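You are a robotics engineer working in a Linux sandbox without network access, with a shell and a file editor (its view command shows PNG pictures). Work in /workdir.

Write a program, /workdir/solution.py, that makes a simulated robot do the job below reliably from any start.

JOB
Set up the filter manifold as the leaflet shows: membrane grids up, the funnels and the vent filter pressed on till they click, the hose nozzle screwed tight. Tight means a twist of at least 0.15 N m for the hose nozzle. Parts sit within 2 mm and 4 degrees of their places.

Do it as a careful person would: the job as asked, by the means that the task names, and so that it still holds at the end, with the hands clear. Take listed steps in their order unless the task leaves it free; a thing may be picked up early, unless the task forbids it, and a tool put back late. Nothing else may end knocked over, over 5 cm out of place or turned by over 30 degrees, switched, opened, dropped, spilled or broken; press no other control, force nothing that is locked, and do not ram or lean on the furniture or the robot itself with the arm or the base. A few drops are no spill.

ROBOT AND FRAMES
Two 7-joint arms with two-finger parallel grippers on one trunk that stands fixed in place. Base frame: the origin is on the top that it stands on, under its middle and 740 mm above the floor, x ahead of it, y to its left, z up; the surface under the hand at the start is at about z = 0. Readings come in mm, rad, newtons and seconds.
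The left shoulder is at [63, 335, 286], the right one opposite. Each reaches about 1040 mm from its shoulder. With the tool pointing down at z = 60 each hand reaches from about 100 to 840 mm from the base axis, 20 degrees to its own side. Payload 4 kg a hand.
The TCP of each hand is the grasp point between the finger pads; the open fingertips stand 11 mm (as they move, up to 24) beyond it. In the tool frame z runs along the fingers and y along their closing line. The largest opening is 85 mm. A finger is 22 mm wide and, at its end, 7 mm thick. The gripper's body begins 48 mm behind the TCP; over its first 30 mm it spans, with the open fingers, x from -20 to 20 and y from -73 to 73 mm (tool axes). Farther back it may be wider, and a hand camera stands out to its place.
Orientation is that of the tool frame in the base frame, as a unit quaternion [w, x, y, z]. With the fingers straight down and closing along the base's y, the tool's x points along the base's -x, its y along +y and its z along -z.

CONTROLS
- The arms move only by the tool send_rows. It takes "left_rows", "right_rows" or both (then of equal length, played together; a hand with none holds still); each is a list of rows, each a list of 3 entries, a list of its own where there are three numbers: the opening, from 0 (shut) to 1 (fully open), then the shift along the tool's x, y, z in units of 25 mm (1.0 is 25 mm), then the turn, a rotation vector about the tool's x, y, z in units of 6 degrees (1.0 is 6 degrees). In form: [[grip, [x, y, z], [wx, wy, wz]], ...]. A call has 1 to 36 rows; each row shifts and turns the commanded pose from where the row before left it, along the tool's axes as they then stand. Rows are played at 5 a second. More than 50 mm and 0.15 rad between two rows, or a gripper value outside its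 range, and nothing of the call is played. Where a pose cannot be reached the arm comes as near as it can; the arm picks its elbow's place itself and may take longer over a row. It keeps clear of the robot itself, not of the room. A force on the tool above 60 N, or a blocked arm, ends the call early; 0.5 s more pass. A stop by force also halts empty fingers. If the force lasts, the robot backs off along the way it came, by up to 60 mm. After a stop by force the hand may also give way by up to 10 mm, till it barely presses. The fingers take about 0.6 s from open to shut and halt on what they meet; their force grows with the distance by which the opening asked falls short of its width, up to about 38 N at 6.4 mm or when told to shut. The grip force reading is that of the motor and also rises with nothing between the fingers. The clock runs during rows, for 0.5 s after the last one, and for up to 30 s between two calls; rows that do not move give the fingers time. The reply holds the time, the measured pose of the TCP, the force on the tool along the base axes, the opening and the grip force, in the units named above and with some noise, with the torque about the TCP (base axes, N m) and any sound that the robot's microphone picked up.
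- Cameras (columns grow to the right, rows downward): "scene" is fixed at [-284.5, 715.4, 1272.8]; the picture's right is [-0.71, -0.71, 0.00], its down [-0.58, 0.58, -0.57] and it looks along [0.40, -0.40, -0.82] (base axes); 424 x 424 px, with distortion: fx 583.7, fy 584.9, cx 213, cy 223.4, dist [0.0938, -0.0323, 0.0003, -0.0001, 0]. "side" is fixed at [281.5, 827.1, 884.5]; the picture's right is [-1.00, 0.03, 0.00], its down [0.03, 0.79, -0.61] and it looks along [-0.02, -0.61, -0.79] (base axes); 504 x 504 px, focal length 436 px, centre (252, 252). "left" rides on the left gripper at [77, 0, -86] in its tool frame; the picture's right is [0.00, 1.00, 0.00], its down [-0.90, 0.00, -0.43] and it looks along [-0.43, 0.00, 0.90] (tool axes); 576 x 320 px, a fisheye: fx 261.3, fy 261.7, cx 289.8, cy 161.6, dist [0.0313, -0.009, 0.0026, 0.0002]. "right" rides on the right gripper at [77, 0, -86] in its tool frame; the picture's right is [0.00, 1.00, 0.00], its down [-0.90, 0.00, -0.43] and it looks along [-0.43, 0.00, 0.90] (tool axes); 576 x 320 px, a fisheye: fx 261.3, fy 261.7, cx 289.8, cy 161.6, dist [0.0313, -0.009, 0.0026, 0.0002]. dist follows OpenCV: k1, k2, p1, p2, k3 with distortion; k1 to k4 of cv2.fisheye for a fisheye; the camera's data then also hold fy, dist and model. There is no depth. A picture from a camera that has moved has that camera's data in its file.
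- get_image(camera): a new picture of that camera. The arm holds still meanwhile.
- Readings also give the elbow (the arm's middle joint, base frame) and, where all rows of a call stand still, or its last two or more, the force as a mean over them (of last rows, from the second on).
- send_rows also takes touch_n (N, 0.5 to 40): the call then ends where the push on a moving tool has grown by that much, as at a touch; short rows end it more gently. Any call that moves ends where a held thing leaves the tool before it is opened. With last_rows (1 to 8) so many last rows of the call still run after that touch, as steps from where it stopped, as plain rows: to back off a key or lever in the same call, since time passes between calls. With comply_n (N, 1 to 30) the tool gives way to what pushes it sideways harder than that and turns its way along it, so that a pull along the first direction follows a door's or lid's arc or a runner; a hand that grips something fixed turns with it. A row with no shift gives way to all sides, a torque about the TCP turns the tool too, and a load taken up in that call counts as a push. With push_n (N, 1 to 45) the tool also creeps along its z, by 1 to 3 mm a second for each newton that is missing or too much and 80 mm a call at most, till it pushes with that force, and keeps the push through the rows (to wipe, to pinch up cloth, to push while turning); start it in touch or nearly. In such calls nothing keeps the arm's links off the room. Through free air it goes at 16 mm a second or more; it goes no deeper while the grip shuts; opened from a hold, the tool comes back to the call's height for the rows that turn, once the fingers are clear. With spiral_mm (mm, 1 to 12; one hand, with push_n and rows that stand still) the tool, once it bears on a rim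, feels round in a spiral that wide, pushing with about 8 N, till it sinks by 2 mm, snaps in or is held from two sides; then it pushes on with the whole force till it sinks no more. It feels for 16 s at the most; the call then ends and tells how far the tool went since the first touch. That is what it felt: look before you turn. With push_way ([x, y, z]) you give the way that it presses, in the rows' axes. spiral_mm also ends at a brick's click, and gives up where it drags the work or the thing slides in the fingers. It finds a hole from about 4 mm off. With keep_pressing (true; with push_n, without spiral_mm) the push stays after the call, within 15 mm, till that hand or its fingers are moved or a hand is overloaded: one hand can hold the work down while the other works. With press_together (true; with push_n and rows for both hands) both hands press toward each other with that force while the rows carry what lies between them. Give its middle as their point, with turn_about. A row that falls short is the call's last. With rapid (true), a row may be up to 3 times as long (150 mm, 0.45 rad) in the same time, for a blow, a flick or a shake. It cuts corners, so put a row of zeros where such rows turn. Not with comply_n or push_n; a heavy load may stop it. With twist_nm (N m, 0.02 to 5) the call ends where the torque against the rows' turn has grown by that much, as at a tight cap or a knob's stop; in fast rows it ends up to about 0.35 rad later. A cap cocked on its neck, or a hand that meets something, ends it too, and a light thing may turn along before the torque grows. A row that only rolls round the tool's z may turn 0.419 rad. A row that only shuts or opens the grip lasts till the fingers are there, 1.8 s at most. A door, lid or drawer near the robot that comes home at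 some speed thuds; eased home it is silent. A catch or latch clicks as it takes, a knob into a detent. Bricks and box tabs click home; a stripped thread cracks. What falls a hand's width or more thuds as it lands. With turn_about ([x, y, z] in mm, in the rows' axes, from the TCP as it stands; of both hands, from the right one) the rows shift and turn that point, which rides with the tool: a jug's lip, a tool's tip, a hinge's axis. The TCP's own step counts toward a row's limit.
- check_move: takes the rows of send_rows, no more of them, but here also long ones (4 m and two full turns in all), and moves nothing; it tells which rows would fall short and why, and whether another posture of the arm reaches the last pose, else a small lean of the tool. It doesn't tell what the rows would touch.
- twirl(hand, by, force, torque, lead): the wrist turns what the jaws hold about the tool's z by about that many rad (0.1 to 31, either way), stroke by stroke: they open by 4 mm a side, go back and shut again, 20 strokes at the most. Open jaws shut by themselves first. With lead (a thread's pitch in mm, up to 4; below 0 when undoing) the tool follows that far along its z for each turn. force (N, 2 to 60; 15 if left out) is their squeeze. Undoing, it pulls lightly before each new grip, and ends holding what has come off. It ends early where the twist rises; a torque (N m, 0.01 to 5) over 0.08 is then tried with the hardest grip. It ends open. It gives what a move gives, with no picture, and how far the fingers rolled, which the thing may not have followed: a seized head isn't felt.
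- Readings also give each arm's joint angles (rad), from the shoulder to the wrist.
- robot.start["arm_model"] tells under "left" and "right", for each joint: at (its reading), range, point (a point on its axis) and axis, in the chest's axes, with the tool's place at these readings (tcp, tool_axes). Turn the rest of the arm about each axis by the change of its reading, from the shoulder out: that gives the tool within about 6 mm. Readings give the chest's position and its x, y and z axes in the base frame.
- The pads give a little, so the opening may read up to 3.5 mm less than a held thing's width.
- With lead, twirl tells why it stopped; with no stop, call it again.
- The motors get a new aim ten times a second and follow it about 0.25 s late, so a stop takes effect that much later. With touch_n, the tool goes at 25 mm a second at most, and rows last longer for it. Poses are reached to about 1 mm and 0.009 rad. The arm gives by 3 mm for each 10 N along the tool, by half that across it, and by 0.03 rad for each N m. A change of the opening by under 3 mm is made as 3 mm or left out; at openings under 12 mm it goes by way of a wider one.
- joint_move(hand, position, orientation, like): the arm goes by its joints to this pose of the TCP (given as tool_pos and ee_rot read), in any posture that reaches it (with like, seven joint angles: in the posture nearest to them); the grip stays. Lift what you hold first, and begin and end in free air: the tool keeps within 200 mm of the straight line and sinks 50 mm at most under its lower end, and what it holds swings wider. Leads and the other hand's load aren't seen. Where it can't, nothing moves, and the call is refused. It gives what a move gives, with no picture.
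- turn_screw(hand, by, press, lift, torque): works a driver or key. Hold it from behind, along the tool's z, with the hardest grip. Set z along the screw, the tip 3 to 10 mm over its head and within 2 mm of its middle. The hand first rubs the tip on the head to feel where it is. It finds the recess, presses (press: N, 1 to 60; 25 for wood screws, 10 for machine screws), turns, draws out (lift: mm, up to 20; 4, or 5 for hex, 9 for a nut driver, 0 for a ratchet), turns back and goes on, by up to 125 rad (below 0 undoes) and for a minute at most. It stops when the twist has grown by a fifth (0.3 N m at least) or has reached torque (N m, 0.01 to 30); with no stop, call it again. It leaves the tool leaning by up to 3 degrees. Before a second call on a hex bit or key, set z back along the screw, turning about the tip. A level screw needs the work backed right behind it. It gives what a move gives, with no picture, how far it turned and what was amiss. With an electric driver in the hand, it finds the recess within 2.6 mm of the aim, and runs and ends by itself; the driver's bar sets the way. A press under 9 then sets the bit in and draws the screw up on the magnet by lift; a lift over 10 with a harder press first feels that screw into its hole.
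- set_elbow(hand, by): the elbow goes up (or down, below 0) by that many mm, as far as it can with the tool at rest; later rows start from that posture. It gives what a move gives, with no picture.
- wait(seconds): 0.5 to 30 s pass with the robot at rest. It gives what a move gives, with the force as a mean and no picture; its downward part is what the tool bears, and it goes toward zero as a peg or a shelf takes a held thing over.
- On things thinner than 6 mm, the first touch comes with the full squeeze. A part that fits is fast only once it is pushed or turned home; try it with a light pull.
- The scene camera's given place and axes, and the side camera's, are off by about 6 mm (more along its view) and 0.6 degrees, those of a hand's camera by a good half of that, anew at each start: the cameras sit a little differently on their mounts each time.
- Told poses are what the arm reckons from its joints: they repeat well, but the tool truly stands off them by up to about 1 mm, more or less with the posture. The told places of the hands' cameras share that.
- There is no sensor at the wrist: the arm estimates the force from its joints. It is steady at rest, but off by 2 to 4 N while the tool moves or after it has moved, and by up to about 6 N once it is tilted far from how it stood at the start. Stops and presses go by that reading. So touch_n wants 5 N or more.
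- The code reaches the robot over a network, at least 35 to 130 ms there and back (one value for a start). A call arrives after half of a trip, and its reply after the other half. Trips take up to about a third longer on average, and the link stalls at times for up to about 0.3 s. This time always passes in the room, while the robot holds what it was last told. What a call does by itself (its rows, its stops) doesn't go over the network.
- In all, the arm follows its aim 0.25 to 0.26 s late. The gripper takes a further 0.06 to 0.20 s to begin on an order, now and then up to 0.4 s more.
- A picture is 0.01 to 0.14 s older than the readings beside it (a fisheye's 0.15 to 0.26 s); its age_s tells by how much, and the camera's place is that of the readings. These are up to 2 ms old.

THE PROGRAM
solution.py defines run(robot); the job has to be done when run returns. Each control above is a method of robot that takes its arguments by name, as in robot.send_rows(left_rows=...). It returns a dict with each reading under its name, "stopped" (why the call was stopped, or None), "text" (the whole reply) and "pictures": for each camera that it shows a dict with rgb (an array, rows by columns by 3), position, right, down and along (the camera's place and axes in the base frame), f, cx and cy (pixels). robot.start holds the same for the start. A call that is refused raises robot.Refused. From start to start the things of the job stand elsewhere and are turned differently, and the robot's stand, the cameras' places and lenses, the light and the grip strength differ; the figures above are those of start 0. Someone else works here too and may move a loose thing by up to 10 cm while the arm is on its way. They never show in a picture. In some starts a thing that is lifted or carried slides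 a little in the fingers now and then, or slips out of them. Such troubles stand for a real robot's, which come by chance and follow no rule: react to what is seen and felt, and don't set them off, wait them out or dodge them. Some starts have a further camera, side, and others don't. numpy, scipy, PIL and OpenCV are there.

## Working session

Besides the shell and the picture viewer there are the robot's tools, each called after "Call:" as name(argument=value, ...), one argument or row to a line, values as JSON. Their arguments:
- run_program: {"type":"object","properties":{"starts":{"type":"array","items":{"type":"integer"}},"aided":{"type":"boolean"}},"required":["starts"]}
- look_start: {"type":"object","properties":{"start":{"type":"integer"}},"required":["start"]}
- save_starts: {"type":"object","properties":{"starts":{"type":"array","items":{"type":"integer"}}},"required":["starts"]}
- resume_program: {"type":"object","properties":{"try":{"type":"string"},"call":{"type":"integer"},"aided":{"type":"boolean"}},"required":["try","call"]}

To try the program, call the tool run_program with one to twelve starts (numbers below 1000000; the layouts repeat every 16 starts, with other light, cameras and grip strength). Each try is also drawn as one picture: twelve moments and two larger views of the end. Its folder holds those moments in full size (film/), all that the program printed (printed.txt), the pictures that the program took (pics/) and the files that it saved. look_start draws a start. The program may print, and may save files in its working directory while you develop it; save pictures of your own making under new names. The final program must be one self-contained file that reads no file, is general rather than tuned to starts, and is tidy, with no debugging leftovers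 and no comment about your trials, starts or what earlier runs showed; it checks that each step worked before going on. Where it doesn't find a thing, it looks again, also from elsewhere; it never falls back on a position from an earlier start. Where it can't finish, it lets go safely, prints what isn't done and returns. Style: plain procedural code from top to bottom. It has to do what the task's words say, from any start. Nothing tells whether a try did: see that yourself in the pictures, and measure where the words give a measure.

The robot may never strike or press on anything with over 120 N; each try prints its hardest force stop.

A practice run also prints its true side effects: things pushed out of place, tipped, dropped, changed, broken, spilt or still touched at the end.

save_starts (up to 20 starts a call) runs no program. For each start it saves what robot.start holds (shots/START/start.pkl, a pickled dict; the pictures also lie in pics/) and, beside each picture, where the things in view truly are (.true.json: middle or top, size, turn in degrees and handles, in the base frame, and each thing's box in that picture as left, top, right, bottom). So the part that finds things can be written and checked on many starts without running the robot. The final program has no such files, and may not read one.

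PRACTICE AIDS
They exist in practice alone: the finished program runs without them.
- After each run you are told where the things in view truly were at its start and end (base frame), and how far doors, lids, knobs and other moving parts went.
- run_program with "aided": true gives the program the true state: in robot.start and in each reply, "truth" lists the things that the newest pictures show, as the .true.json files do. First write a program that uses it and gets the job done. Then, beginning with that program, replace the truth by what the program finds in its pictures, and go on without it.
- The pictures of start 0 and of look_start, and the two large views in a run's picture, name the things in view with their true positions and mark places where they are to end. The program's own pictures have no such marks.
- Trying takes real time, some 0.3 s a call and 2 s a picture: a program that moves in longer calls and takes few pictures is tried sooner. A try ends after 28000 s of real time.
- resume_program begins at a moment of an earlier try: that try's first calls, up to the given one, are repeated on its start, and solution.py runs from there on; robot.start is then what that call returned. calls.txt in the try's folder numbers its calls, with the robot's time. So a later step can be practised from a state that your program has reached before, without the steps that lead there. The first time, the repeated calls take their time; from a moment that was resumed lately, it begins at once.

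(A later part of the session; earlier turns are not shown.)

Call:
run_program(
  starts=[124,125,126,127,128,129,130,131,132,133,134,135],
  aided=true,
)

```text
start 124: the program ran to its end; ended at 958 s after 564 calls; force stops 0; side effects: none; picture: runs/056_start124/film.png
truly, at the start (base frame, mm): steel manifold middle [231.0, -199.0, 51.0], turned -87.0 degrees; rubber bung middle [358.0, -37.0, 15.0], turned -63.0 degrees; rubber bung middle [227.0, 109.0, 15.0], turned -73.0 degrees; rubber bung middle [127.0, 139.0, 15.0], turned -91.0 degrees; filter base middle [319.0, 236.0, 28.0], turned -54.0 degrees; filter base middle [357.0, 184.0, 28.0], turned -54.0 degrees; filter base middle [396.0, 132.0, 28.0], turned -54.0 degrees; membrane disc middle [381.0, -482.0, 25.0], turned -53.0 degrees; membrane disc middle [420.0, -534.0, 25.0], turned -53.0 degrees; membrane disc middle [459.0, -585.0, 25.0], turned -53.0 degrees; filter funnel middle [260.0, -467.0, 34.0], turned -104.0 degrees; filter funnel middle [137.0, -504.0, 34.0], turned -65.0 degrees; filter funnel middle [150.0, -644.0, 34.0], turned -102.0 degrees; vent filter middle [220.0, 297.0, 28.0], turned -108.0 degrees; hose nozzle middle [324.0, -320.0, 21.0], turned -81.0 degrees; membrane rest middle [420.0, -534.0, 11.0], turned -53.0 degrees
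truly, at the end (base frame, mm): steel manifold middle [231.0, -199.0, 51.0], turned -87.0 degrees; rubber bung middle [231.0, -199.0, 101.0], turned -63.0 degrees; rubber bung middle [236.0, -299.0, 101.0], turned -59.0 degrees; rubber bung middle [226.0, -100.0, 101.0], turned -48.0 degrees; filter base middle [226.0, -100.0, 111.0], turned 172.0 degrees; filter base middle [231.0, -199.0, 111.0], turned 22.0 degrees; filter base middle [237.0, -299.0, 111.0], turned -84.0 degrees; membrane disc middle [237.0, -299.0, 134.0], turned 37.0 degrees; membrane disc middle [231.0, -199.0, 134.0], turned 53.0 degrees; membrane disc middle [227.0, -100.0, 134.0], turned -54.0 degrees; filter funnel middle [231.0, -199.0, 161.0], turned -30.0 degrees; filter funnel middle [226.0, -100.0, 161.0], turned 24.0 degrees; filter funnel middle [237.0, -299.0, 161.0], turned -162.0 degrees; vent filter middle [222.0, -35.0, 86.0], turned -108.0 degrees; hose nozzle middle [240.0, -364.0, 89.0], turned -96.0 degrees; membrane rest middle [420.0, -534.0, 11.0], turned -53.0 degrees
calls 565 pics 54 cpu 35

start 125: the program ran to its end; ended at 935 s after 557 calls; force stops 0; side effects: none; picture: runs/056_start125/film.png
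truly, at the start (base frame, mm): steel manifold middle [259.0, 212.0, 51.0], turned -95.0 degrees; rubber bung middle [258.0, 469.0, 15.0], turned -117.0 degrees; rubber bung middle [123.0, 439.0, 15.0], turned -104.0 degrees; rubber bung middle [185.0, 603.0, 15.0], turned -96.0 degrees; filter base middle [328.0, 649.0, 28.0], turned -72.0 degrees; filter base middle [348.0, 588.0, 28.0], turned -72.0 degrees; filter base middle [368.0, 526.0, 28.0], turned -72.0 degrees; membrane disc middle [388.0, -59.0, 25.0], turned -100.0 degrees; membrane disc middle [376.0, -123.0, 25.0], turned -100.0 degrees; membrane disc middle [365.0, -187.0, 25.0], turned -100.0 degrees; filter funnel middle [109.0, -8.0, 34.0], turned -81.0 degrees; filter funnel middle [160.0, -112.0, 34.0], turned -88.0 degrees; filter funnel middle [296.0, -272.0, 34.0], turned -71.0 degrees; vent filter middle [97.0, 669.0, 28.0], turned -107.0 degrees; hose nozzle middle [408.0, 138.0, 21.0], turned -82.0 degrees; leaflet middle [568.0, 139.0, 133.0], turned -87.0 degrees
truly, at the end (base frame, mm): steel manifold middle [258.0, 211.0, 51.0], turned -95.0 degrees; rubber bung middle [259.0, 211.0, 101.0], turned -163.0 degrees; rubber bung middle [266.0, 311.0, 101.0], turned 86.0 degrees; rubber bung middle [251.0, 112.0, 101.0], turned -98.0 degrees; filter base middle [267.0, 311.0, 111.0], turned -73.0 degrees; filter base middle [259.0, 211.0, 111.0], turned -178.0 degrees; filter base middle [251.0, 112.0, 111.0], turned -132.0 degrees; membrane disc middle [259.0, 211.0, 134.0], turned -56.0 degrees; membrane disc middle [251.0, 112.0, 134.0], turned -161.0 degrees; membrane disc middle [267.0, 311.0, 134.0], turned -178.0 degrees; filter funnel middle [259.0, 211.0, 161.0], turned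 -35.0 degrees; filter funnel middle [251.0, 112.0, 161.0], turned -87.0 degrees; filter funnel middle [267.0, 311.0, 161.0], turned -71.0 degrees; vent filter middle [272.0, 376.0, 86.0], turned -62.0 degrees; hose nozzle middle [245.0, 47.0, 89.0], turned -156.0 degrees; vent block middle [97.0, 669.0, 9.0], turned -107.0 degrees
calls 558 pics 52 cpu 36

start 126: the program ran to its end; ended at 991 s after 577 calls; force stops 0; side effects: none; picture: runs/056_start126/film.png
truly, at the start (base frame, mm): steel manifold middle [252.0, 98.0, 51.0], turned -87.0 degrees; rubber bung middle [364.0, 285.0, 15.0], turned -128.0 degrees; rubber bung middle [202.0, 401.0, 15.0], turned -98.0 degrees; rubber bung middle [259.0, 532.0, 15.0], turned -94.0 degrees; filter base middle [388.0, 544.0, 28.0], turned -109.0 degrees; filter base middle [367.0, 482.0, 28.0], turned -109.0 degrees; filter base middle [347.0, 421.0, 28.0], turned -109.0 degrees; membrane disc middle [364.0, -188.0, 25.0], turned -97.0 degrees; membrane disc middle [357.0, -252.0, 25.0], turned -97.0 degrees; membrane disc middle [349.0, -317.0, 25.0], turned -97.0 degrees; filter funnel middle [106.0, -28.0, 34.0], turned -122.0 degrees; filter funnel middle [117.0, -197.0, 34.0], turned -126.0 degrees; filter funnel middle [175.0, -310.0, 34.0], turned -54.0 degrees; vent filter middle [155.0, 479.0, 28.0], turned -58.0 degrees; hose nozzle middle [362.0, -79.0, 21.0], turned -97.0 degrees; leaflet middle [570.0, 37.0, 133.0], turned -106.0 degrees
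truly, at the end (base frame, mm): steel manifold middle [251.0, 97.0, 51.0], turned -87.0 degrees; rubber bung middle [256.0, -3.0, 101.0], turned -126.0 degrees; rubber bung middle [246.0, 197.0, 101.0], turned 110.0 degrees; rubber bung middle [252.0, 97.0, 101.0], turned -94.0 degrees; filter base middle [251.0, 97.0, 111.0], turned -154.0 degrees; filter base middle [246.0, 197.0, 111.0], turned -63.0 degrees; filter base middle [256.0, -4.0, 111.0], turned 72.0 degrees; membrane disc middle [251.0, 97.0, 134.0], turned -112.0 degrees; membrane disc middle [256.0, -4.0, 134.0], turned -157.0 degrees; membrane disc middle [247.0, 197.0, 134.0], turned 128.0 degrees; filter funnel middle [251.0, 97.0, 161.0], turned 134.0 degrees; filter funnel middle [256.0, -4.0, 161.0], turned -141.0 degrees; filter funnel middle [246.0, 197.0, 161.0], turned -54.0 degrees; vent filter middle [242.0, 262.0, 86.0], turned 138.0 degrees; hose nozzle middle [260.0, -68.0, 89.0], turned 23.0 degrees; vent block middle [155.0, 479.0, 9.0], turned -58.0 degrees
calls 578 pics 52 cpu 37

start 127: the program ran to its end; ended at 1187 s after 682 calls; force stops 0; side effects: none; picture: runs/056_start127/film.png
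truly, at the start (base frame, mm): steel manifold middle [207.0, 110.0, 51.0], turned -84.0 degrees; rubber bung middle [260.0, 361.0, 15.0], turned -78.0 degrees; rubber bung middle [284.0, 458.0, 15.0], turned -67.0 degrees; rubber bung middle [282.0, 538.0, 15.0], turned -53.0 degrees; filter base middle [373.0, 476.0, 28.0], turned -92.0 degrees; filter base middle [370.0, 411.0, 28.0], turned -92.0 degrees; filter base middle [367.0, 346.0, 28.0], turned -92.0 degrees; membrane disc middle [464.0, -184.0, 25.0], turned -125.0 degrees; membrane disc middle [427.0, -237.0, 25.0], turned -125.0 degrees; membrane disc middle [390.0, -290.0, 25.0], turned -125.0 degrees; filter funnel middle [271.0, -160.0, 34.0], turned -87.0 degrees; filter funnel middle [160.0, -204.0, 34.0], turned -56.0 degrees; filter funnel middle [205.0, -335.0, 34.0], turned -65.0 degrees; vent filter middle [130.0, 499.0, 28.0], turned -79.0 degrees; hose nozzle middle [397.0, -31.0, 21.0], turned -85.0 degrees; drying block middle [370.0, 411.0, 13.0], turned -92.0 degrees
truly, at the end (base frame, mm): steel manifold middle [206.0, 110.0, 51.0], turned -84.0 degrees; rubber bung middle [206.0, 110.0, 101.0], turned -113.0 degrees; rubber bung middle [195.0, 210.0, 101.0], turned 46.0 degrees; rubber bung middle [218.0, 10.0, 101.0], turned -84.0 degrees; filter base middle [196.0, 210.0, 111.0], turned -136.0 degrees; filter base middle [217.0, 10.0, 111.0], turned 57.0 degrees; filter base middle [207.0, 110.0, 111.0], turned 132.0 degrees; membrane disc middle [196.0, 210.0, 134.0], turned -34.0 degrees; membrane disc middle [207.0, 110.0, 134.0], turned -154.0 degrees; membrane disc middle [218.0, 10.0, 134.0], turned -155.0 degrees; filter funnel middle [217.0, 10.0, 161.0], turned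 -87.0 degrees; filter funnel middle [207.0, 110.0, 161.0], turned 169.0 degrees; filter funnel middle [196.0, 210.0, 161.0], turned -94.0 degrees; vent filter middle [188.0, 274.0, 86.0], turned -169.0 degrees; hose nozzle middle [224.0, -54.0, 89.0], turned 34.0 degrees; vent block middle [129.0, 499.0, 9.0], turned -79.0 degrees
calls 683 pics 60 cpu 48

start 128: the program ran to its end; ended at 1124 s after 623 calls; force stops 0; side effects: none; picture: runs/056_start128/film.png
truly, at the start (base frame, mm): steel manifold middle [212.0, 106.0, 51.0], turned -93.0 degrees; rubber bung middle [181.0, 366.0, 15.0], turned -91.0 degrees; rubber bung middle [202.0, 434.0, 15.0], turned -68.0 degrees; rubber bung middle [270.0, 481.0, 15.0], turned -84.0 degrees; filter base middle [402.0, 492.0, 28.0], turned -53.0 degrees; filter base middle [441.0, 440.0, 28.0], turned -53.0 degrees; filter base middle [480.0, 388.0, 28.0], turned -53.0 degrees; membrane disc middle [353.0, -172.0, 25.0], turned -91.0 degrees; membrane disc middle [352.0, -237.0, 25.0], turned -91.0 degrees; membrane disc middle [350.0, -302.0, 25.0], turned -91.0 degrees; filter funnel middle [160.0, -166.0, 34.0], turned -100.0 degrees; filter funnel middle [152.0, -256.0, 34.0], turned -108.0 degrees; filter funnel middle [252.0, -345.0, 34.0], turned -59.0 degrees; vent filter middle [254.0, 607.0, 28.0], turned -58.0 degrees; hose nozzle middle [352.0, -100.0, 21.0], turned -120.0 degrees; leaflet middle [529.0, 64.0, 133.0], turned -81.0 degrees
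truly, at the end (base frame, mm): steel manifold middle [212.0, 106.0, 51.0], turned -93.0 degrees; rubber bung middle [217.0, 206.0, 101.0], turned -75.0 degrees; rubber bung middle [211.0, 106.0, 101.0], turned -96.0 degrees; rubber bung middle [207.0, 7.0, 101.0], turned -109.0 degrees; filter base middle [217.0, 206.0, 111.0], turned -98.0 degrees; filter base middle [207.0, 7.0, 111.0], turned -128.0 degrees; filter base middle [212.0, 105.0, 111.0], turned 172.0 degrees; membrane disc middle [212.0, 105.0, 134.0], turned -101.0 degrees; membrane disc middle [208.0, 6.0, 134.0], turned -150.0 degrees; membrane disc middle [217.0, 206.0, 134.0], turned -102.0 degrees; filter funnel middle [207.0, 7.0, 161.0], turned 35.0 degrees; filter funnel middle [217.0, 206.0, 161.0], turned -108.0 degrees; filter funnel middle [212.0, 105.0, 161.0], turned 91.0 degrees; vent filter middle [220.0, 271.0, 86.0], turned 93.0 degrees; hose nozzle middle [203.0, -59.0, 89.0], turned -57.0 degrees; vent block middle [254.0, 607.0, 9.0], turned -58.0 degrees
calls 624 pics 62 cpu 52

start 129: the program ran to its end; ended at 1102 s after 638 calls; force stops 0; side effects: none; picture: runs/056_start129/film.png
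truly, at the start (base frame, mm): steel manifold middle [217.0, -86.0, 51.0], turned -86.0 degrees; rubber bung middle [115.0, 148.0, 15.0], turned -57.0 degrees; rubber bung middle [183.0, 218.0, 15.0], turned -80.0 degrees; rubber bung middle [124.0, 226.0, 15.0], turned -93.0 degrees; filter base middle [307.0, 355.0, 28.0], turned -81.0 degrees; filter base middle [317.0, 291.0, 28.0], turned -81.0 degrees; filter base middle [327.0, 227.0, 28.0], turned -81.0 degrees; membrane disc middle [353.0, -373.0, 25.0], turned -105.0 degrees; membrane disc middle [337.0, -436.0, 25.0], turned -105.0 degrees; membrane disc middle [320.0, -498.0, 25.0], turned -105.0 degrees; filter funnel middle [203.0, -366.0, 34.0], turned -76.0 degrees; filter funnel middle [204.0, -451.0, 34.0], turned -91.0 degrees; filter funnel middle [226.0, -558.0, 34.0], turned -76.0 degrees; vent filter middle [225.0, 351.0, 28.0], turned -90.0 degrees; hose nozzle middle [331.0, -251.0, 21.0], turned -63.0 degrees; leaflet middle [576.0, -45.0, 133.0], turned -80.0 degrees
truly, at the end (base frame, mm): steel manifold middle [218.0, -87.0, 51.0], turned -86.0 degrees; rubber bung middle [224.0, -186.0, 101.0], turned -44.0 degrees; rubber bung middle [218.0, -87.0, 101.0], turned -79.0 degrees; rubber bung middle [211.0, 12.0, 101.0], turned -14.0 degrees; filter base middle [212.0, 12.0, 111.0], turned -81.0 degrees; filter base middle [218.0, -87.0, 111.0], turned -141.0 degrees; filter base middle [224.0, -186.0, 111.0], turned -70.0 degrees; membrane disc middle [218.0, -86.0, 134.0], turned -104.0 degrees; membrane disc middle [224.0, -186.0, 134.0], turned -180.0 degrees; membrane disc middle [211.0, 12.0, 134.0], turned -104.0 degrees; filter funnel middle [212.0, 12.0, 161.0], turned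 -61.0 degrees; filter funnel middle [218.0, -87.0, 161.0], turned -16.0 degrees; filter funnel middle [224.0, -186.0, 161.0], turned 45.0 degrees; vent filter middle [207.0, 78.0, 86.0], turned 151.0 degrees; hose nozzle middle [228.0, -251.0, 89.0], turned -63.0 degrees; membrane rest middle [337.0, -436.0, 11.0], turned -105.0 degrees
calls 639 pics 52 cpu 37

start 130: the program ran to its end; ended at 1157 s after 626 calls; force stops 0; side effects: none; picture: runs/056_start130/film.png
truly, at the start (base frame, mm): steel manifold middle [250.0, 106.0, 51.0], turned -89.0 degrees; rubber bung middle [111.0, 261.0, 15.0], turned -89.0 degrees; rubber bung middle [145.0, 436.0, 15.0], turned -121.0 degrees; rubber bung middle [301.0, 411.0, 15.0], turned -121.0 degrees; filter base middle [371.0, 516.0, 28.0], turned -75.0 degrees; filter base middle [388.0, 454.0, 28.0], turned -75.0 degrees; filter base middle [405.0, 391.0, 28.0], turned -75.0 degrees; membrane disc middle [398.0, -186.0, 25.0], turned -79.0 degrees; membrane disc middle [410.0, -250.0, 25.0], turned -79.0 degrees; membrane disc middle [423.0, -314.0, 25.0], turned -79.0 degrees; filter funnel middle [146.0, -62.0, 34.0], turned -77.0 degrees; filter funnel middle [115.0, -149.0, 34.0], turned -71.0 degrees; filter funnel middle [213.0, -229.0, 34.0], turned -59.0 degrees; vent filter middle [266.0, 566.0, 28.0], turned -66.0 degrees; hose nozzle middle [397.0, -83.0, 21.0], turned -106.0 degrees; leaflet middle [572.0, 112.0, 133.0], turned -81.0 degrees
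truly, at the end (base frame, mm): steel manifold middle [249.0, 106.0, 51.0], turned -89.0 degrees; rubber bung middle [248.0, 207.0, 101.0], turned -82.0 degrees; rubber bung middle [250.0, 106.0, 101.0], turned -153.0 degrees; rubber bung middle [251.0, 6.0, 101.0], turned -137.0 degrees; filter base middle [248.0, 207.0, 111.0], turned -30.0 degrees; filter base middle [250.0, 106.0, 111.0], turned -135.0 degrees; filter base middle [252.0, 6.0, 111.0], turned -150.0 degrees; membrane disc middle [248.0, 207.0, 134.0], turned -78.0 degrees; membrane disc middle [251.0, 106.0, 134.0], turned -154.0 degrees; membrane disc middle [251.0, 6.0, 134.0], turned -154.0 degrees; filter funnel middle [252.0, 6.0, 161.0], turned -3.0 degrees; filter funnel middle [250.0, 106.0, 161.0], turned -42.0 degrees; filter funnel middle [248.0, 207.0, 161.0], turned -76.0 degrees; vent filter middle [247.0, 271.0, 86.0], turned -126.0 degrees; hose nozzle middle [252.0, -59.0, 89.0], turned 14.0 degrees; vent block middle [266.0, 566.0, 9.0], turned -66.0 degrees
calls 627 pics 58 cpu 75

start 131: the program ran to its end; ended at 1055 s after 590 calls; force stops 0; side effects: none; picture: runs/056_start131/film.png
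truly, at the start (base frame, mm): steel manifold middle [223.0, -89.0, 51.0], turned -93.0 degrees; rubber bung middle [238.0, 173.0, 15.0], turned -90.0 degrees; rubber bung middle [117.0, 194.0, 15.0], turned -121.0 degrees; rubber bung middle [246.0, 337.0, 15.0], turned -73.0 degrees; filter base middle [344.0, 285.0, 28.0], turned -75.0 degrees; filter base middle [361.0, 223.0, 28.0], turned -75.0 degrees; filter base middle [378.0, 160.0, 28.0], turned -75.0 degrees; membrane disc middle [355.0, -399.0, 25.0], turned -94.0 degrees; membrane disc middle [350.0, -463.0, 25.0], turned -94.0 degrees; membrane disc middle [345.0, -528.0, 25.0], turned -94.0 degrees; filter funnel middle [236.0, -371.0, 34.0], turned -97.0 degrees; filter funnel middle [155.0, -437.0, 34.0], turned -88.0 degrees; filter funnel middle [172.0, -521.0, 34.0], turned -116.0 degrees; vent filter middle [164.0, 271.0, 28.0], turned -119.0 degrees; hose nozzle middle [336.0, -325.0, 21.0], turned -71.0 degrees; leaflet middle [546.0, -202.0, 133.0], turned -80.0 degrees
truly, at the end (base frame, mm): steel manifold middle [221.0, -89.0, 51.0], turned -94.0 degrees; rubber bung middle [221.0, -88.0, 101.0], turned -137.0 degrees; rubber bung middle [215.0, -188.0, 101.0], turned -76.0 degrees; rubber bung middle [229.0, 11.0, 101.0], turned 158.0 degrees; filter base middle [229.0, 12.0, 111.0], turned 150.0 degrees; filter base middle [221.0, -88.0, 111.0], turned -121.0 degrees; filter base middle [215.0, -188.0, 111.0], turned -121.0 degrees; membrane disc middle [215.0, -188.0, 134.0], turned 176.0 degrees; membrane disc middle [221.0, -88.0, 134.0], turned -12.0 degrees; membrane disc middle [229.0, 12.0, 134.0], turned -95.0 degrees; filter funnel middle [221.0, -88.0, 161.0], turned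 -52.0 degrees; filter funnel middle [229.0, 12.0, 161.0], turned 91.0 degrees; filter funnel middle [215.0, -188.0, 161.0], turned -56.0 degrees; vent filter middle [232.0, 76.0, 86.0], turned 31.0 degrees; hose nozzle middle [211.0, -253.0, 89.0], turned -70.0 degrees; membrane rest middle [350.0, -463.0, 11.0], turned -94.0 degrees
calls 591 pics 53 cpu 37

start 132: the program ran to its end; ended at 1160 s after 659 calls; force stops 0; side effects: none; picture: runs/056_start132/film.png
truly, at the start (base frame, mm): steel manifold middle [205.0, 11.0, 51.0], turned -102.0 degrees; rubber bung middle [157.0, 303.0, 15.0], turned -86.0 degrees; rubber bung middle [261.0, 332.0, 15.0], turned -102.0 degrees; rubber bung middle [258.0, 428.0, 15.0], turned -92.0 degrees; filter base middle [355.0, 398.0, 28.0], turned -97.0 degrees; filter base middle [347.0, 334.0, 28.0], turned -97.0 degrees; filter base middle [340.0, 269.0, 28.0], turned -97.0 degrees; membrane disc middle [349.0, -281.0, 25.0], turned -98.0 degrees; membrane disc middle [340.0, -346.0, 25.0], turned -98.0 degrees; membrane disc middle [331.0, -410.0, 25.0], turned -98.0 degrees; filter funnel middle [162.0, -280.0, 34.0], turned -87.0 degrees; filter funnel middle [256.0, -342.0, 34.0], turned -89.0 degrees; filter funnel middle [236.0, -419.0, 34.0], turned -88.0 degrees; vent filter middle [258.0, 506.0, 28.0], turned -63.0 degrees; hose nozzle middle [346.0, -180.0, 21.0], turned -77.0 degrees; leaflet middle [530.0, -27.0, 133.0], turned -101.0 degrees
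truly, at the end (base frame, mm): steel manifold middle [205.0, 11.0, 51.0], turned -102.0 degrees; rubber bung middle [225.0, 109.0, 101.0], turned -73.0 degrees; rubber bung middle [205.0, 12.0, 101.0], turned -99.0 degrees; rubber bung middle [185.0, -87.0, 101.0], turned -98.0 degrees; filter base middle [185.0, -87.0, 111.0], turned 57.0 degrees; filter base middle [205.0, 12.0, 111.0], turned 59.0 degrees; filter base middle [226.0, 108.0, 111.0], turned -84.0 degrees; membrane disc middle [185.0, -87.0, 134.0], turned -158.0 degrees; membrane disc middle [205.0, 12.0, 134.0], turned -127.0 degrees; membrane disc middle [226.0, 108.0, 134.0], turned -102.0 degrees; filter funnel middle [226.0, 108.0, 161.0], turned -105.0 degrees; filter funnel middle [185.0, -87.0, 161.0], turned -135.0 degrees; filter funnel middle [205.0, 12.0, 161.0], turned -38.0 degrees; vent filter middle [239.0, 173.0, 86.0], turned -176.0 degrees; hose nozzle middle [172.0, -150.0, 89.0], turned -150.0 degrees; vent block middle [258.0, 506.0, 9.0], turned -63.0 degrees
calls 660 pics 61 cpu 58

start 133: the program ran to its end; ended at 992 s after 586 calls; force stops 0; side effects: none; picture: runs/056_start133/film.png
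truly, at the start (base frame, mm): steel manifold middle [198.0, 162.0, 51.0], turned -94.0 degrees; rubber bung middle [181.0, 414.0, 15.0], turned -101.0 degrees; rubber bung middle [77.0, 493.0, 15.0], turned -75.0 degrees; rubber bung middle [178.0, 528.0, 15.0], turned -54.0 degrees; filter base middle [346.0, 591.0, 28.0], turned -118.0 degrees; filter base middle [316.0, 534.0, 28.0], turned -118.0 degrees; filter base middle [285.0, 476.0, 28.0], turned -118.0 degrees; membrane disc middle [304.0, -122.0, 25.0], turned -86.0 degrees; membrane disc middle [309.0, -187.0, 25.0], turned -86.0 degrees; membrane disc middle [314.0, -252.0, 25.0], turned -86.0 degrees; filter funnel middle [85.0, -105.0, 34.0], turned -71.0 degrees; filter funnel middle [216.0, -172.0, 34.0], turned -106.0 degrees; filter funnel middle [71.0, -222.0, 34.0], turned -70.0 degrees; vent filter middle [102.0, 583.0, 28.0], turned -98.0 degrees; hose nozzle middle [307.0, -38.0, 21.0], turned -60.0 degrees; leaflet middle [508.0, 148.0, 133.0], turned -91.0 degrees
truly, at the end (base frame, mm): steel manifold middle [198.0, 162.0, 51.0], turned -94.0 degrees; rubber bung middle [192.0, 62.0, 101.0], turned -141.0 degrees; rubber bung middle [204.0, 262.0, 101.0], turned 17.0 degrees; filter base middle [192.0, 62.0, 111.0], turned 62.0 degrees; filter base middle [199.0, 162.0, 111.0], turned 153.0 degrees; filter base middle [204.0, 262.0, 111.0], turned -148.0 degrees; membrane disc middle [192.0, 62.0, 134.0], turned -163.0 degrees; membrane disc middle [199.0, 162.0, 134.0], turned -26.0 degrees; membrane disc middle [204.0, 262.0, 134.0], turned -85.0 degrees; filter funnel middle [192.0, 62.0, 161.0], turned 34.0 degrees; filter funnel middle [199.0, 162.0, 161.0], turned 135.0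 degrees; filter funnel middle [204.0, 262.0, 161.0], turned -70.0 degrees; vent filter middle [208.0, 327.0, 86.0], turned -54.0 degrees; hose nozzle middle [188.0, -3.0, 89.0], turned 0.0 degrees; vent block middle [102.0, 583.0, 9.0], turned -98.0 degrees; drying block middle [316.0, 534.0, 13.0], turned -118.0 degrees
calls 587 pics 58 cpu 43

start 134: the program ran to its end; ended at 977 s after 549 calls; force stops 0; side effects: none; picture: runs/056_start134/film.png
truly, at the start (base frame, mm): steel manifold middle [207.0, 102.0, 51.0], turned -98.0 degrees; rubber bung middle [214.0, 360.0, 15.0], turned -86.0 degrees; rubber bung middle [152.0, 396.0, 15.0], turned -93.0 degrees; rubber bung middle [216.0, 540.0, 15.0], turned -93.0 degrees; filter base middle [341.0, 529.0, 28.0], turned -73.0 degrees; filter base middle [360.0, 467.0, 28.0], turned -73.0 degrees; filter base middle [380.0, 405.0, 28.0], turned -73.0 degrees; membrane disc middle [329.0, -202.0, 25.0], turned -97.0 degrees; membrane disc middle [321.0, -267.0, 25.0], turned -97.0 degrees; membrane disc middle [313.0, -331.0, 25.0], turned -97.0 degrees; filter funnel middle [221.0, -157.0, 34.0], turned -93.0 degrees; filter funnel middle [121.0, -194.0, 34.0], turned -60.0 degrees; filter funnel middle [199.0, -329.0, 34.0], turned -65.0 degrees; vent filter middle [156.0, 560.0, 28.0], turned -93.0 degrees; hose nozzle middle [346.0, -135.0, 21.0], turned -94.0 degrees; leaflet middle [540.0, -1.0, 133.0], turned -90.0 degrees
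truly, at the end (base frame, mm): steel manifold middle [207.0, 102.0, 51.0], turned -98.0 degrees; rubber bung middle [208.0, 101.0, 101.0], turned -107.0 degrees; rubber bung middle [221.0, 201.0, 101.0], turned -77.0 degrees; rubber bung middle [194.0, 2.0, 101.0], turned 117.0 degrees; filter base middle [221.0, 201.0, 111.0], turned -117.0 degrees; filter base middle [208.0, 101.0, 111.0], turned -163.0 degrees; filter base middle [194.0, 2.0, 111.0], turned 62.0 degrees; membrane disc middle [194.0, 2.0, 134.0], turned -157.0 degrees; membrane disc middle [208.0, 101.0, 134.0], turned -157.0 degrees; membrane disc middle [221.0, 201.0, 134.0], turned -114.0 degrees; filter funnel middle [194.0, 2.0, 161.0], turned 43.0 degrees; filter funnel middle [208.0, 101.0, 161.0], turned 150.0 degrees; filter funnel middle [221.0, 201.0, 161.0], turned -79.0 degrees; vent filter middle [230.0, 265.0, 86.0], turned -169.0 degrees; hose nozzle middle [185.0, -61.0, 89.0], turned -34.0 degrees; vent block middle [156.0, 559.0, 9.0], turned -93.0 degrees
calls 550 pics 52 cpu 36

start 135: the program ran to its end; ended at 954 s after 545 calls; force stops 0; side effects: none; picture: runs/056_start135/film.png
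truly, at the start (base frame, mm): steel manifold middle [217.0, 214.0, 51.0], turned -96.0 degrees; rubber bung middle [291.0, 514.0, 15.0], turned -85.0 degrees; rubber bung middle [112.0, 461.0, 15.0], turned -88.0 degrees; rubber bung middle [335.0, 604.0, 15.0], turned -73.0 degrees; filter base middle [358.0, 504.0, 28.0], turned -90.0 degrees; filter base middle [358.0, 439.0, 28.0], turned -90.0 degrees; filter base middle [359.0, 374.0, 28.0], turned -90.0 degrees; membrane disc middle [337.0, -90.0, 25.0], turned -87.0 degrees; membrane disc middle [341.0, -155.0, 25.0], turned -87.0 degrees; membrane disc middle [345.0, -220.0, 25.0], turned -87.0 degrees; filter funnel middle [127.0, -82.0, 34.0], turned -56.0 degrees; filter funnel middle [227.0, -158.0, 34.0], turned -85.0 degrees; filter funnel middle [127.0, -189.0, 34.0], turned -111.0 degrees; vent filter middle [253.0, 690.0, 28.0], turned -96.0 degrees; hose nozzle middle [330.0, -20.0, 21.0], turned -91.0 degrees; vent block middle [253.0, 690.0, 9.0], turned -96.0 degrees
truly, at the end (base frame, mm): steel manifold middle [217.0, 214.0, 51.0], turned -96.0 degrees; rubber bung middle [206.0, 114.0, 101.0], turned -84.0 degrees; rubber bung middle [228.0, 312.0, 101.0], turned 155.0 degrees; rubber bung middle [217.0, 214.0, 101.0], turned -155.0 degrees; filter base middle [228.0, 313.0, 111.0], turned 180.0 degrees; filter base middle [206.0, 114.0, 111.0], turned 60.0 degrees; filter base middle [217.0, 213.0, 111.0], turned -120.0 degrees; membrane disc middle [228.0, 313.0, 134.0], turned -132.0 degrees; membrane disc middle [218.0, 213.0, 134.0], turned -162.0 degrees; membrane disc middle [206.0, 114.0, 134.0], turned -161.0 degrees; filter funnel middle [206.0, 114.0, 161.0], turned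 34.0 degrees; filter funnel middle [217.0, 213.0, 161.0], turned 170.0 degrees; filter funnel middle [228.0, 313.0, 161.0], turned -80.0 degrees; vent filter middle [235.0, 378.0, 86.0], turned -53.0 degrees; hose nozzle middle [200.0, 50.0, 89.0], turned -61.0 degrees; vent block middle [253.0, 690.0, 9.0], turned -96.0 degrees
calls 546 pics 52 cpu 34
```

```bash
cd /workdir/dev && ls; cat t72.py | head -60; ls /workdir; ls /workdir/tries 2>/dev/null | tail -15
```

```text
a_head.py
b_motion.py
ba0.py
ba1.py
ba2.py
build.sh
c_vision.py
cal.pkl
cam0.py
col.py
common.py
d_find.py
digest.py
e_plan.py
ed.py
f_job.py
hook.py
lay.py
lib0.py
lib1.py
mkreplay.sh
old
sh.py
su.py
t1.py
t10.py
t11.py
t12.py
t13.py
t14.py
t15.py
t16.py
t17.py
t18.py
t19.py
t2.py
t20.py
t21.py
t22.py
t23.py
t24.py
t3.py
t30.py
t31.py
t32.py
t33.py
t34.py
t35.py
t36.py
t37.py
t38.py
t39.py
t4.py
t40.py
t41.py
t42.py
t43.py
t44.py
t45.py
t46.py
t47.py
t48.py
t49.py
t5.py
t50.py
t51.py
t52.py
t53.py
t54.py
t55.py
t56.py
t57.py
t58.py
t59.py
t6.py
t60.py
t61.py
t62.py
t63.py
t64.py
t65.py
t66.py
t67.py
t68.py
t69.py
t7.py
t70.py
t71.py
t72.py
t73.py
t74.py
t75.py
t76.py
t77.py
t78.py
t79.py
t8.py
t80.py
t9.py
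t_survey.py
t_survey2.py
vt.py
walls.py
x_drop.py
x_first.py
x_jm.py
x_last.py
x_nofunnel.py
x_nozzle.py
x_old049.py
x_press.py
x_rand.py
x_replay.py
x_screw.py
x_sw.py
x_sw2.py
x_sw3.py
x_sw4.py
x_under.py
x_unw.py
from vt import *
H={'bung':101,'filter base':111,'membrane':134,'funnel':161,'hose nozzle':89,'vent filter':86}
R=[]
for path in sorted(glob.glob('/workdir/runs/04[3-9]*/said.txt')+glob.glob('/workdir/runs/053*/said.txt')):
    run=path.split('/')[3]; L=getlog(run)
    T=[l[2]['truth'] for l in L if isinstance(l[2],dict) and l[2].get('truth')]
    if not T: continue
    # state over the pictures taken once all three membranes lie: average over frames
    rows=[]
    for TT in T:
        d={}
        for t in TT:
            k=NAME.get(t['name'])
            if 'manifold' in t['name']: d['m']=[np.array(t['centre'][:2])]
            elif k and abs(t['centre'][2]-H.get(k,0))<1.1 and t['tilt']<3: d.setdefault(k,[]).append(np.array(t['centre'][:2]))
        rows.append(d)
    last={}
    for d in rows:
        for k in ('m','hose nozzle','vent filter'):
            if k in d: last[k]=d[k][0]
        if len([k for k in last if k in('m','hose nozzle','vent filter')])<3: continue
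        mid=(last['m']+last['hose nozzle']+last['vent filter'])/3; u=unit(last['vent filter']-last['hose nozzle'])
        for o in(-100,0,100):
            for k in('bung','filter base','membrane','funnel'):
                for p in d.get(k,[]):
                    if np.linalg.norm(p-mid-o*u)<6: last[o,k]=p-mid-o*u
    if 'vent filter' in last and 'hose nozzle' in last: span=np.linalg.norm(last['vent filter']-last['hose nozzle'])
    for o in(-100,0,100):
        if all((o,k) in last for k in('bung','filter base','membrane')): R.append([last[o,k] for k in('bung','filter base','membrane')]+[(span-330,0)])
R=np.array(R); print(len(R),'stacks; span err rms',R[:,3,0].std().round(2))
for i,k in enumerate(('bung','base','membrane')):
    n=np.linalg.norm(R[:,i],axis=1); print(k,'mean',R[:,i].mean(0).round(2),'rms',np.sqrt((n**2).mean()).round(2),'less rounding',np.sqrt((n**2).mean()-2*.37**2).round(2),'max',np.sort(n)[-6:].round(1))
for i in(1,2):
    d=R[:,i]-R[:,i-1]; n=np.linalg.norm(d,axis=1); print('rel',i,d.mean(0).round(2),np.sqrt((n**2).mean()).round(2),n.max().round(1),'corr with support',((d*R[:,i-1]).sum(1).mean()).round(2))
__pycache__
dev
pics
runs
shots
solution.py
start0
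v
```

```bash
cd /workdir/dev && cat t74.py | head -80; cat /tmp/chk2.py; cat build.sh
```

```text
from vt import *
H={'bung':101,'filter base':111,'membrane':134,'funnel':161,'hose nozzle':89,'vent filter':86}
K=('bung','filter base','membrane','funnel')
out=[]
for path in sorted(glob.glob('/workdir/runs/04[3-9]*/said.txt')+glob.glob('/workdir/runs/053*/said.txt')):
    run=path.split('/')[3]; L=getlog(run)
    last={}; hist={}
    for i,l in enumerate(L):
        TT=l[2].get('truth') if isinstance(l[2],dict) and l[0]=='get_image' else None
        if not TT: continue
        d={}
        for t in TT:
            k=NAME.get(t['name'])
            if 'manifold' in t['name']: d['m']=[np.array(t['centre'][:2])]
            elif k and abs(t['centre'][2]-H.get(k,0))<1.1 and t['tilt']<3: d.setdefault(k,[]).append(np.array(t['centre'][:2]))
        for k in ('m','hose nozzle','vent filter'):
            if k in d: last[k]=d[k][0]
        if len(last)<3: continue
        mid=(last['m']+last['hose nozzle']+last['vent filter'])/3; u=unit(last['vent filter']-last['hose nozzle'])
        for o in(-100,0,100):
            got={k:p-mid-o*u for k in K for p in d.get(k,[]) if np.linalg.norm(p-mid-o*u)<6}
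            if not got: continue
            top=max([K.index(k) for k in got]+[s for (oo,s,k) in hist if oo==o])
            for k in got: hist.setdefault((o,top,k),[]).append(got[k])
    for o in(-100,0,100): out.append({(s,k):np.array(v[0]) for (oo,s,k),v in hist.items() if oo==o})
pickle.dump(out,open('/tmp/hist.pkl','wb'))
rms=lambda v: np.sqrt((np.array(v)**2).mean(0)).round(2)
for k in K:
    for s in range(K.index(k),4):
        v=[h[s,k] for h in out if (s,k) in h]; dv=[h[s,k]-h[s-1,k] for h in out if (s,k) in h and (s-1,k) in h]
        print(f'{k:12s} after {K[s]:12s} n={len(v):3d} rms xy',rms(v),'change',rms(dv) if dv else '')
import glob,json,re,cv2,numpy as np
# start: manifold x,y,yaw ; per port (bung, base, membrane, funnel) ; vent ; nozzle  (true end places)
E={112:((212,106,-93),[[(217,205)]*4,[(212,107)]*4,[(207,7),(207,6),(207,6),(207,6)]],(220,271),(204,-59)),
113:((218,-86,-86),[[(211,14),(211,14),(212,15),(211,14)],[(218,-85)]*4,[(224,-186),(224,-185),(224,-185),(224,-185)]],(207,79),(228,-250)),
114:((249,106,-89),[[(248,206),(248,206),(249,206),(248,206)],[(249,106),(250,106),(250,106),(250,106)],[(250,7),(251,6),(251,6),(251,6)]],(247,271),(251,-59)),
115:((222,-89,-93),[[(228,10)]*4,[(223,-88)]*4,[(217,-189),(217,-188),(217,-188),(217,-188)]],(232,76),(213,-254)),
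116:((205,11,-102),[[(226,110),(226,109),(226,109),(226,109)],[(205,12)]*4,[(185,-87)]*4],(238,173),(171,-150)),
117:((197,162,-94),[[(203,262)]*4,[(198,162),(198,162),(198,163),(198,162)],[(190,63)]*4],(208,327),(186,-2)),
118:((208,102,-98),[[(222,201),(222,202),(222,202),(222,202)],[(208,102),(208,102),(209,102),(208,102)],[(195,3),(194,3),(194,3),(194,3)]],(230,265),(186,-62)),
119:((217,214,-96),[[(228,313)]*4,[(217,215)]*4,[(207,115),(207,116),(207,116),(207,116)]],(235,378),(200,50)),
120:((236,109,-88),[[(231,209),(232,209),(232,209),(232,209)],[(236,109),(236,110),(236,110),(236,110)],[(240,9)]*4],(229,274),(243,-56)),
121:((191,-135,-96),[[(202,-36),(202,-36),(203,-37),(202,-36)],[(191,-136),(191,-135),(191,-135),(191,-135)],[(181,-234),(181,-235),(180,-235),(181,-235)]],(208,29),(175,-300)),
122:((217,4,-88),[[(213,103),(213,104),(213,104),(213,104)],[(218,4),(218,5),(219,5),(218,5)],[(221,-96),(221,-95),(222,-95),(221,-95)]],(210,169),(223,-161)),
123:((229,-2,-92),[[(232,98),(231,98),(232,98),(231,98)],[(228,-2),(229,-2),(229,-2),(229,-2)],[(224,-102)]*4],(235,163),(222,-167))}
tiles=[]
for s,(m,st,v,n) in E.items():
    v,n=np.array(v,float),np.array(n,float); mid=(v+n+np.array(m[:2]))/3; u=(v-n)/np.linalg.norm(v-n)
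    off=[[np.linalg.norm(np.array(p)-(mid+o*u)) for p in k] for k,o in zip(st,(100,0,-100))]
    rel=[max(np.linalg.norm(np.array(k[i])-k[j]) for i,j in((1,0),(2,1),(3,1))) for k in st]
    print(s,'from port axis',np.round(np.max(off,1),1),'from own support',np.round(rel,1))
    fs=sorted(glob.glob(f'runs/055_start{s}/pics/*.json'),key=lambda f:int(f.split('/')[-1].split('_')[0]))
    for k in st:
        P=np.array([*k[2],137.]); got=[]
        for f in fs:
            c=json.load(open(f))
            if c.get('model')!='fisheye': continue
            x,y,z=[(P-c['position'])@np.array(c[a]) for a in('right','down','along')]
            r=np.hypot(x,y); t=np.arctan2(r,z); px=np.array([c['cx']+c['f']*t*x/r,c['cy']+c['f']*t*y/r])
            if np.sqrt(r*r+z*z)<260 and abs(px[0]-c['cx'])<25 and 60<px[1]<200: got.append((f,px,np.sqrt(r*r+z*z)))
        f,px,d=got[-2]; h=int(261*30/d)
        im=cv2.getRectSubPix(cv2.imread(f[:-4]+'png'),(2*h,2*h),tuple(map(float,px)))
        im=cv2.resize(im,(150,150),interpolation=cv2.INTER_CUBIC); cv2.putText(im,str(s),(2,12),0,.45,(0,0,255),1); tiles.append(im)
cv2.imwrite('/tmp/grids.png',np.vstack([np.hstack(tiles[i:i+9]) for i in range(0,36,9)]))
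#!/bin/bash
cd /workdir/dev
if [ "$1" = final ]; then cat a_head.py b_motion.py c_vision.py d_find.py e_plan.py f_job.py | grep -v '#D$' > ../solution.py
else cat a_head.py b_motion.py c_vision.py d_find.py e_plan.py f_job.py hook.py $* > ../solution.py; fi
python3 -m py_compile ../solution.py && wc -l ../solution.py
```

```bash
cd /workdir/dev && sed "s#glob.glob('/workdir/runs/04\[3-9\]\*/said.txt')+glob.glob('/workdir/runs/053\*/said.txt')#glob.glob('/workdir/runs/056*/said.txt')#" t72.py > t81.py; sed "s#glob.glob('/workdir/runs/04\[3-9\]\*/said.txt')+glob.glob('/workdir/runs/053\*/said.txt')#glob.glob('/workdir/runs/056*/said.txt')#" t74.py > t82.py; echo NEW; python3 t81.py; python3 t82.py; echo OLD; python3 t72.py; python3 t74.py
```

```text
NEW
36 stacks; span err rms 0.42
bung mean [ 0.14 -0.06] rms 0.76 less rounding 0.55 max [1.  1.2 1.2 1.2 1.3 1.4]
base mean [ 0.31 -0.11] rms 0.84 less rounding 0.65 max [1.2 1.2 1.2 1.3 1.3 1.6]
membrane mean [ 0.42 -0.11] rms 0.95 less rounding 0.8 max [1.3 1.5 1.5 1.6 1.6 1.7]
rel 1 [ 0.17 -0.06] 0.67 1.4 corr with support -0.16
rel 2 [0.11 0.  ] 0.53 1.4 corr with support -0.03
bung         after bung         n= 36 rms xy [0.42 0.46] change 
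bung         after filter base  n= 36 rms xy [0.6  0.59] change [0.62 0.6 ]
bung         after membrane     n= 36 rms xy [0.6  0.58] change [0.17 0.17]
bung         after funnel       n= 36 rms xy [0.54 0.52] change [0.37 0.44]
filter base  after filter base  n= 36 rms xy [0.65 0.65] change 
filter base  after membrane     n= 36 rms xy [0.66 0.62] change [0.17 0.44]
filter base  after funnel       n= 36 rms xy [0.56 0.63] change [0.5  0.58]
membrane     after membrane     n= 36 rms xy [0.73 0.74] change 
membrane     after funnel       n= 36 rms xy [0.73 0.62] change [0.53 0.67]
funnel       after funnel       n= 36 rms xy [0.56 0.63] change 
OLD
108 stacks; span err rms 0.42
bung mean [-0.12  0.01] rms 0.77 less rounding 0.57 max [1.3 1.3 1.3 1.3 1.4 1.6]
base mean [-0.13 -0.03] rms 1.0 less rounding 0.85 max [1.6 1.6 1.6 1.7 1.7 1.9]
membrane mean [-0.14  0.  ] rms 1.17 less rounding 1.04 max [2.  2.  2.  2.  2.1 2.3]
rel 1 [-0.01 -0.04] 0.69 1.4 corr with support -0.03
rel 2 [-0.01  0.03] 0.68 1.4 corr with support -0.05
bung         after bung         n=108 rms xy [0.51 0.5 ] change 
bung         after filter base  n=108 rms xy [0.52 0.52] change [0.54 0.54]
bung         after membrane     n=108 rms xy [0.53 0.55] change [0.1  0.14]
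bung         after funnel       n= 72 rms xy [0.54 0.48] change [0.53 0.5 ]
filter base  after filter base  n=108 rms xy [0.65 0.6 ] change 
filter base  after membrane     n=108 rms xy [0.64 0.6 ] change [0.1  0.17]
filter base  after funnel       n= 72 rms xy [0.76 0.58] change [0.66 0.69]
membrane     after membrane     n=108 rms xy [0.7  0.67] change 
membrane     after funnel       n= 72 rms xy [0.9  0.68] change [0.77 0.73]
funnel       after funnel       n= 72 rms xy [0.76 0.58] change 
```

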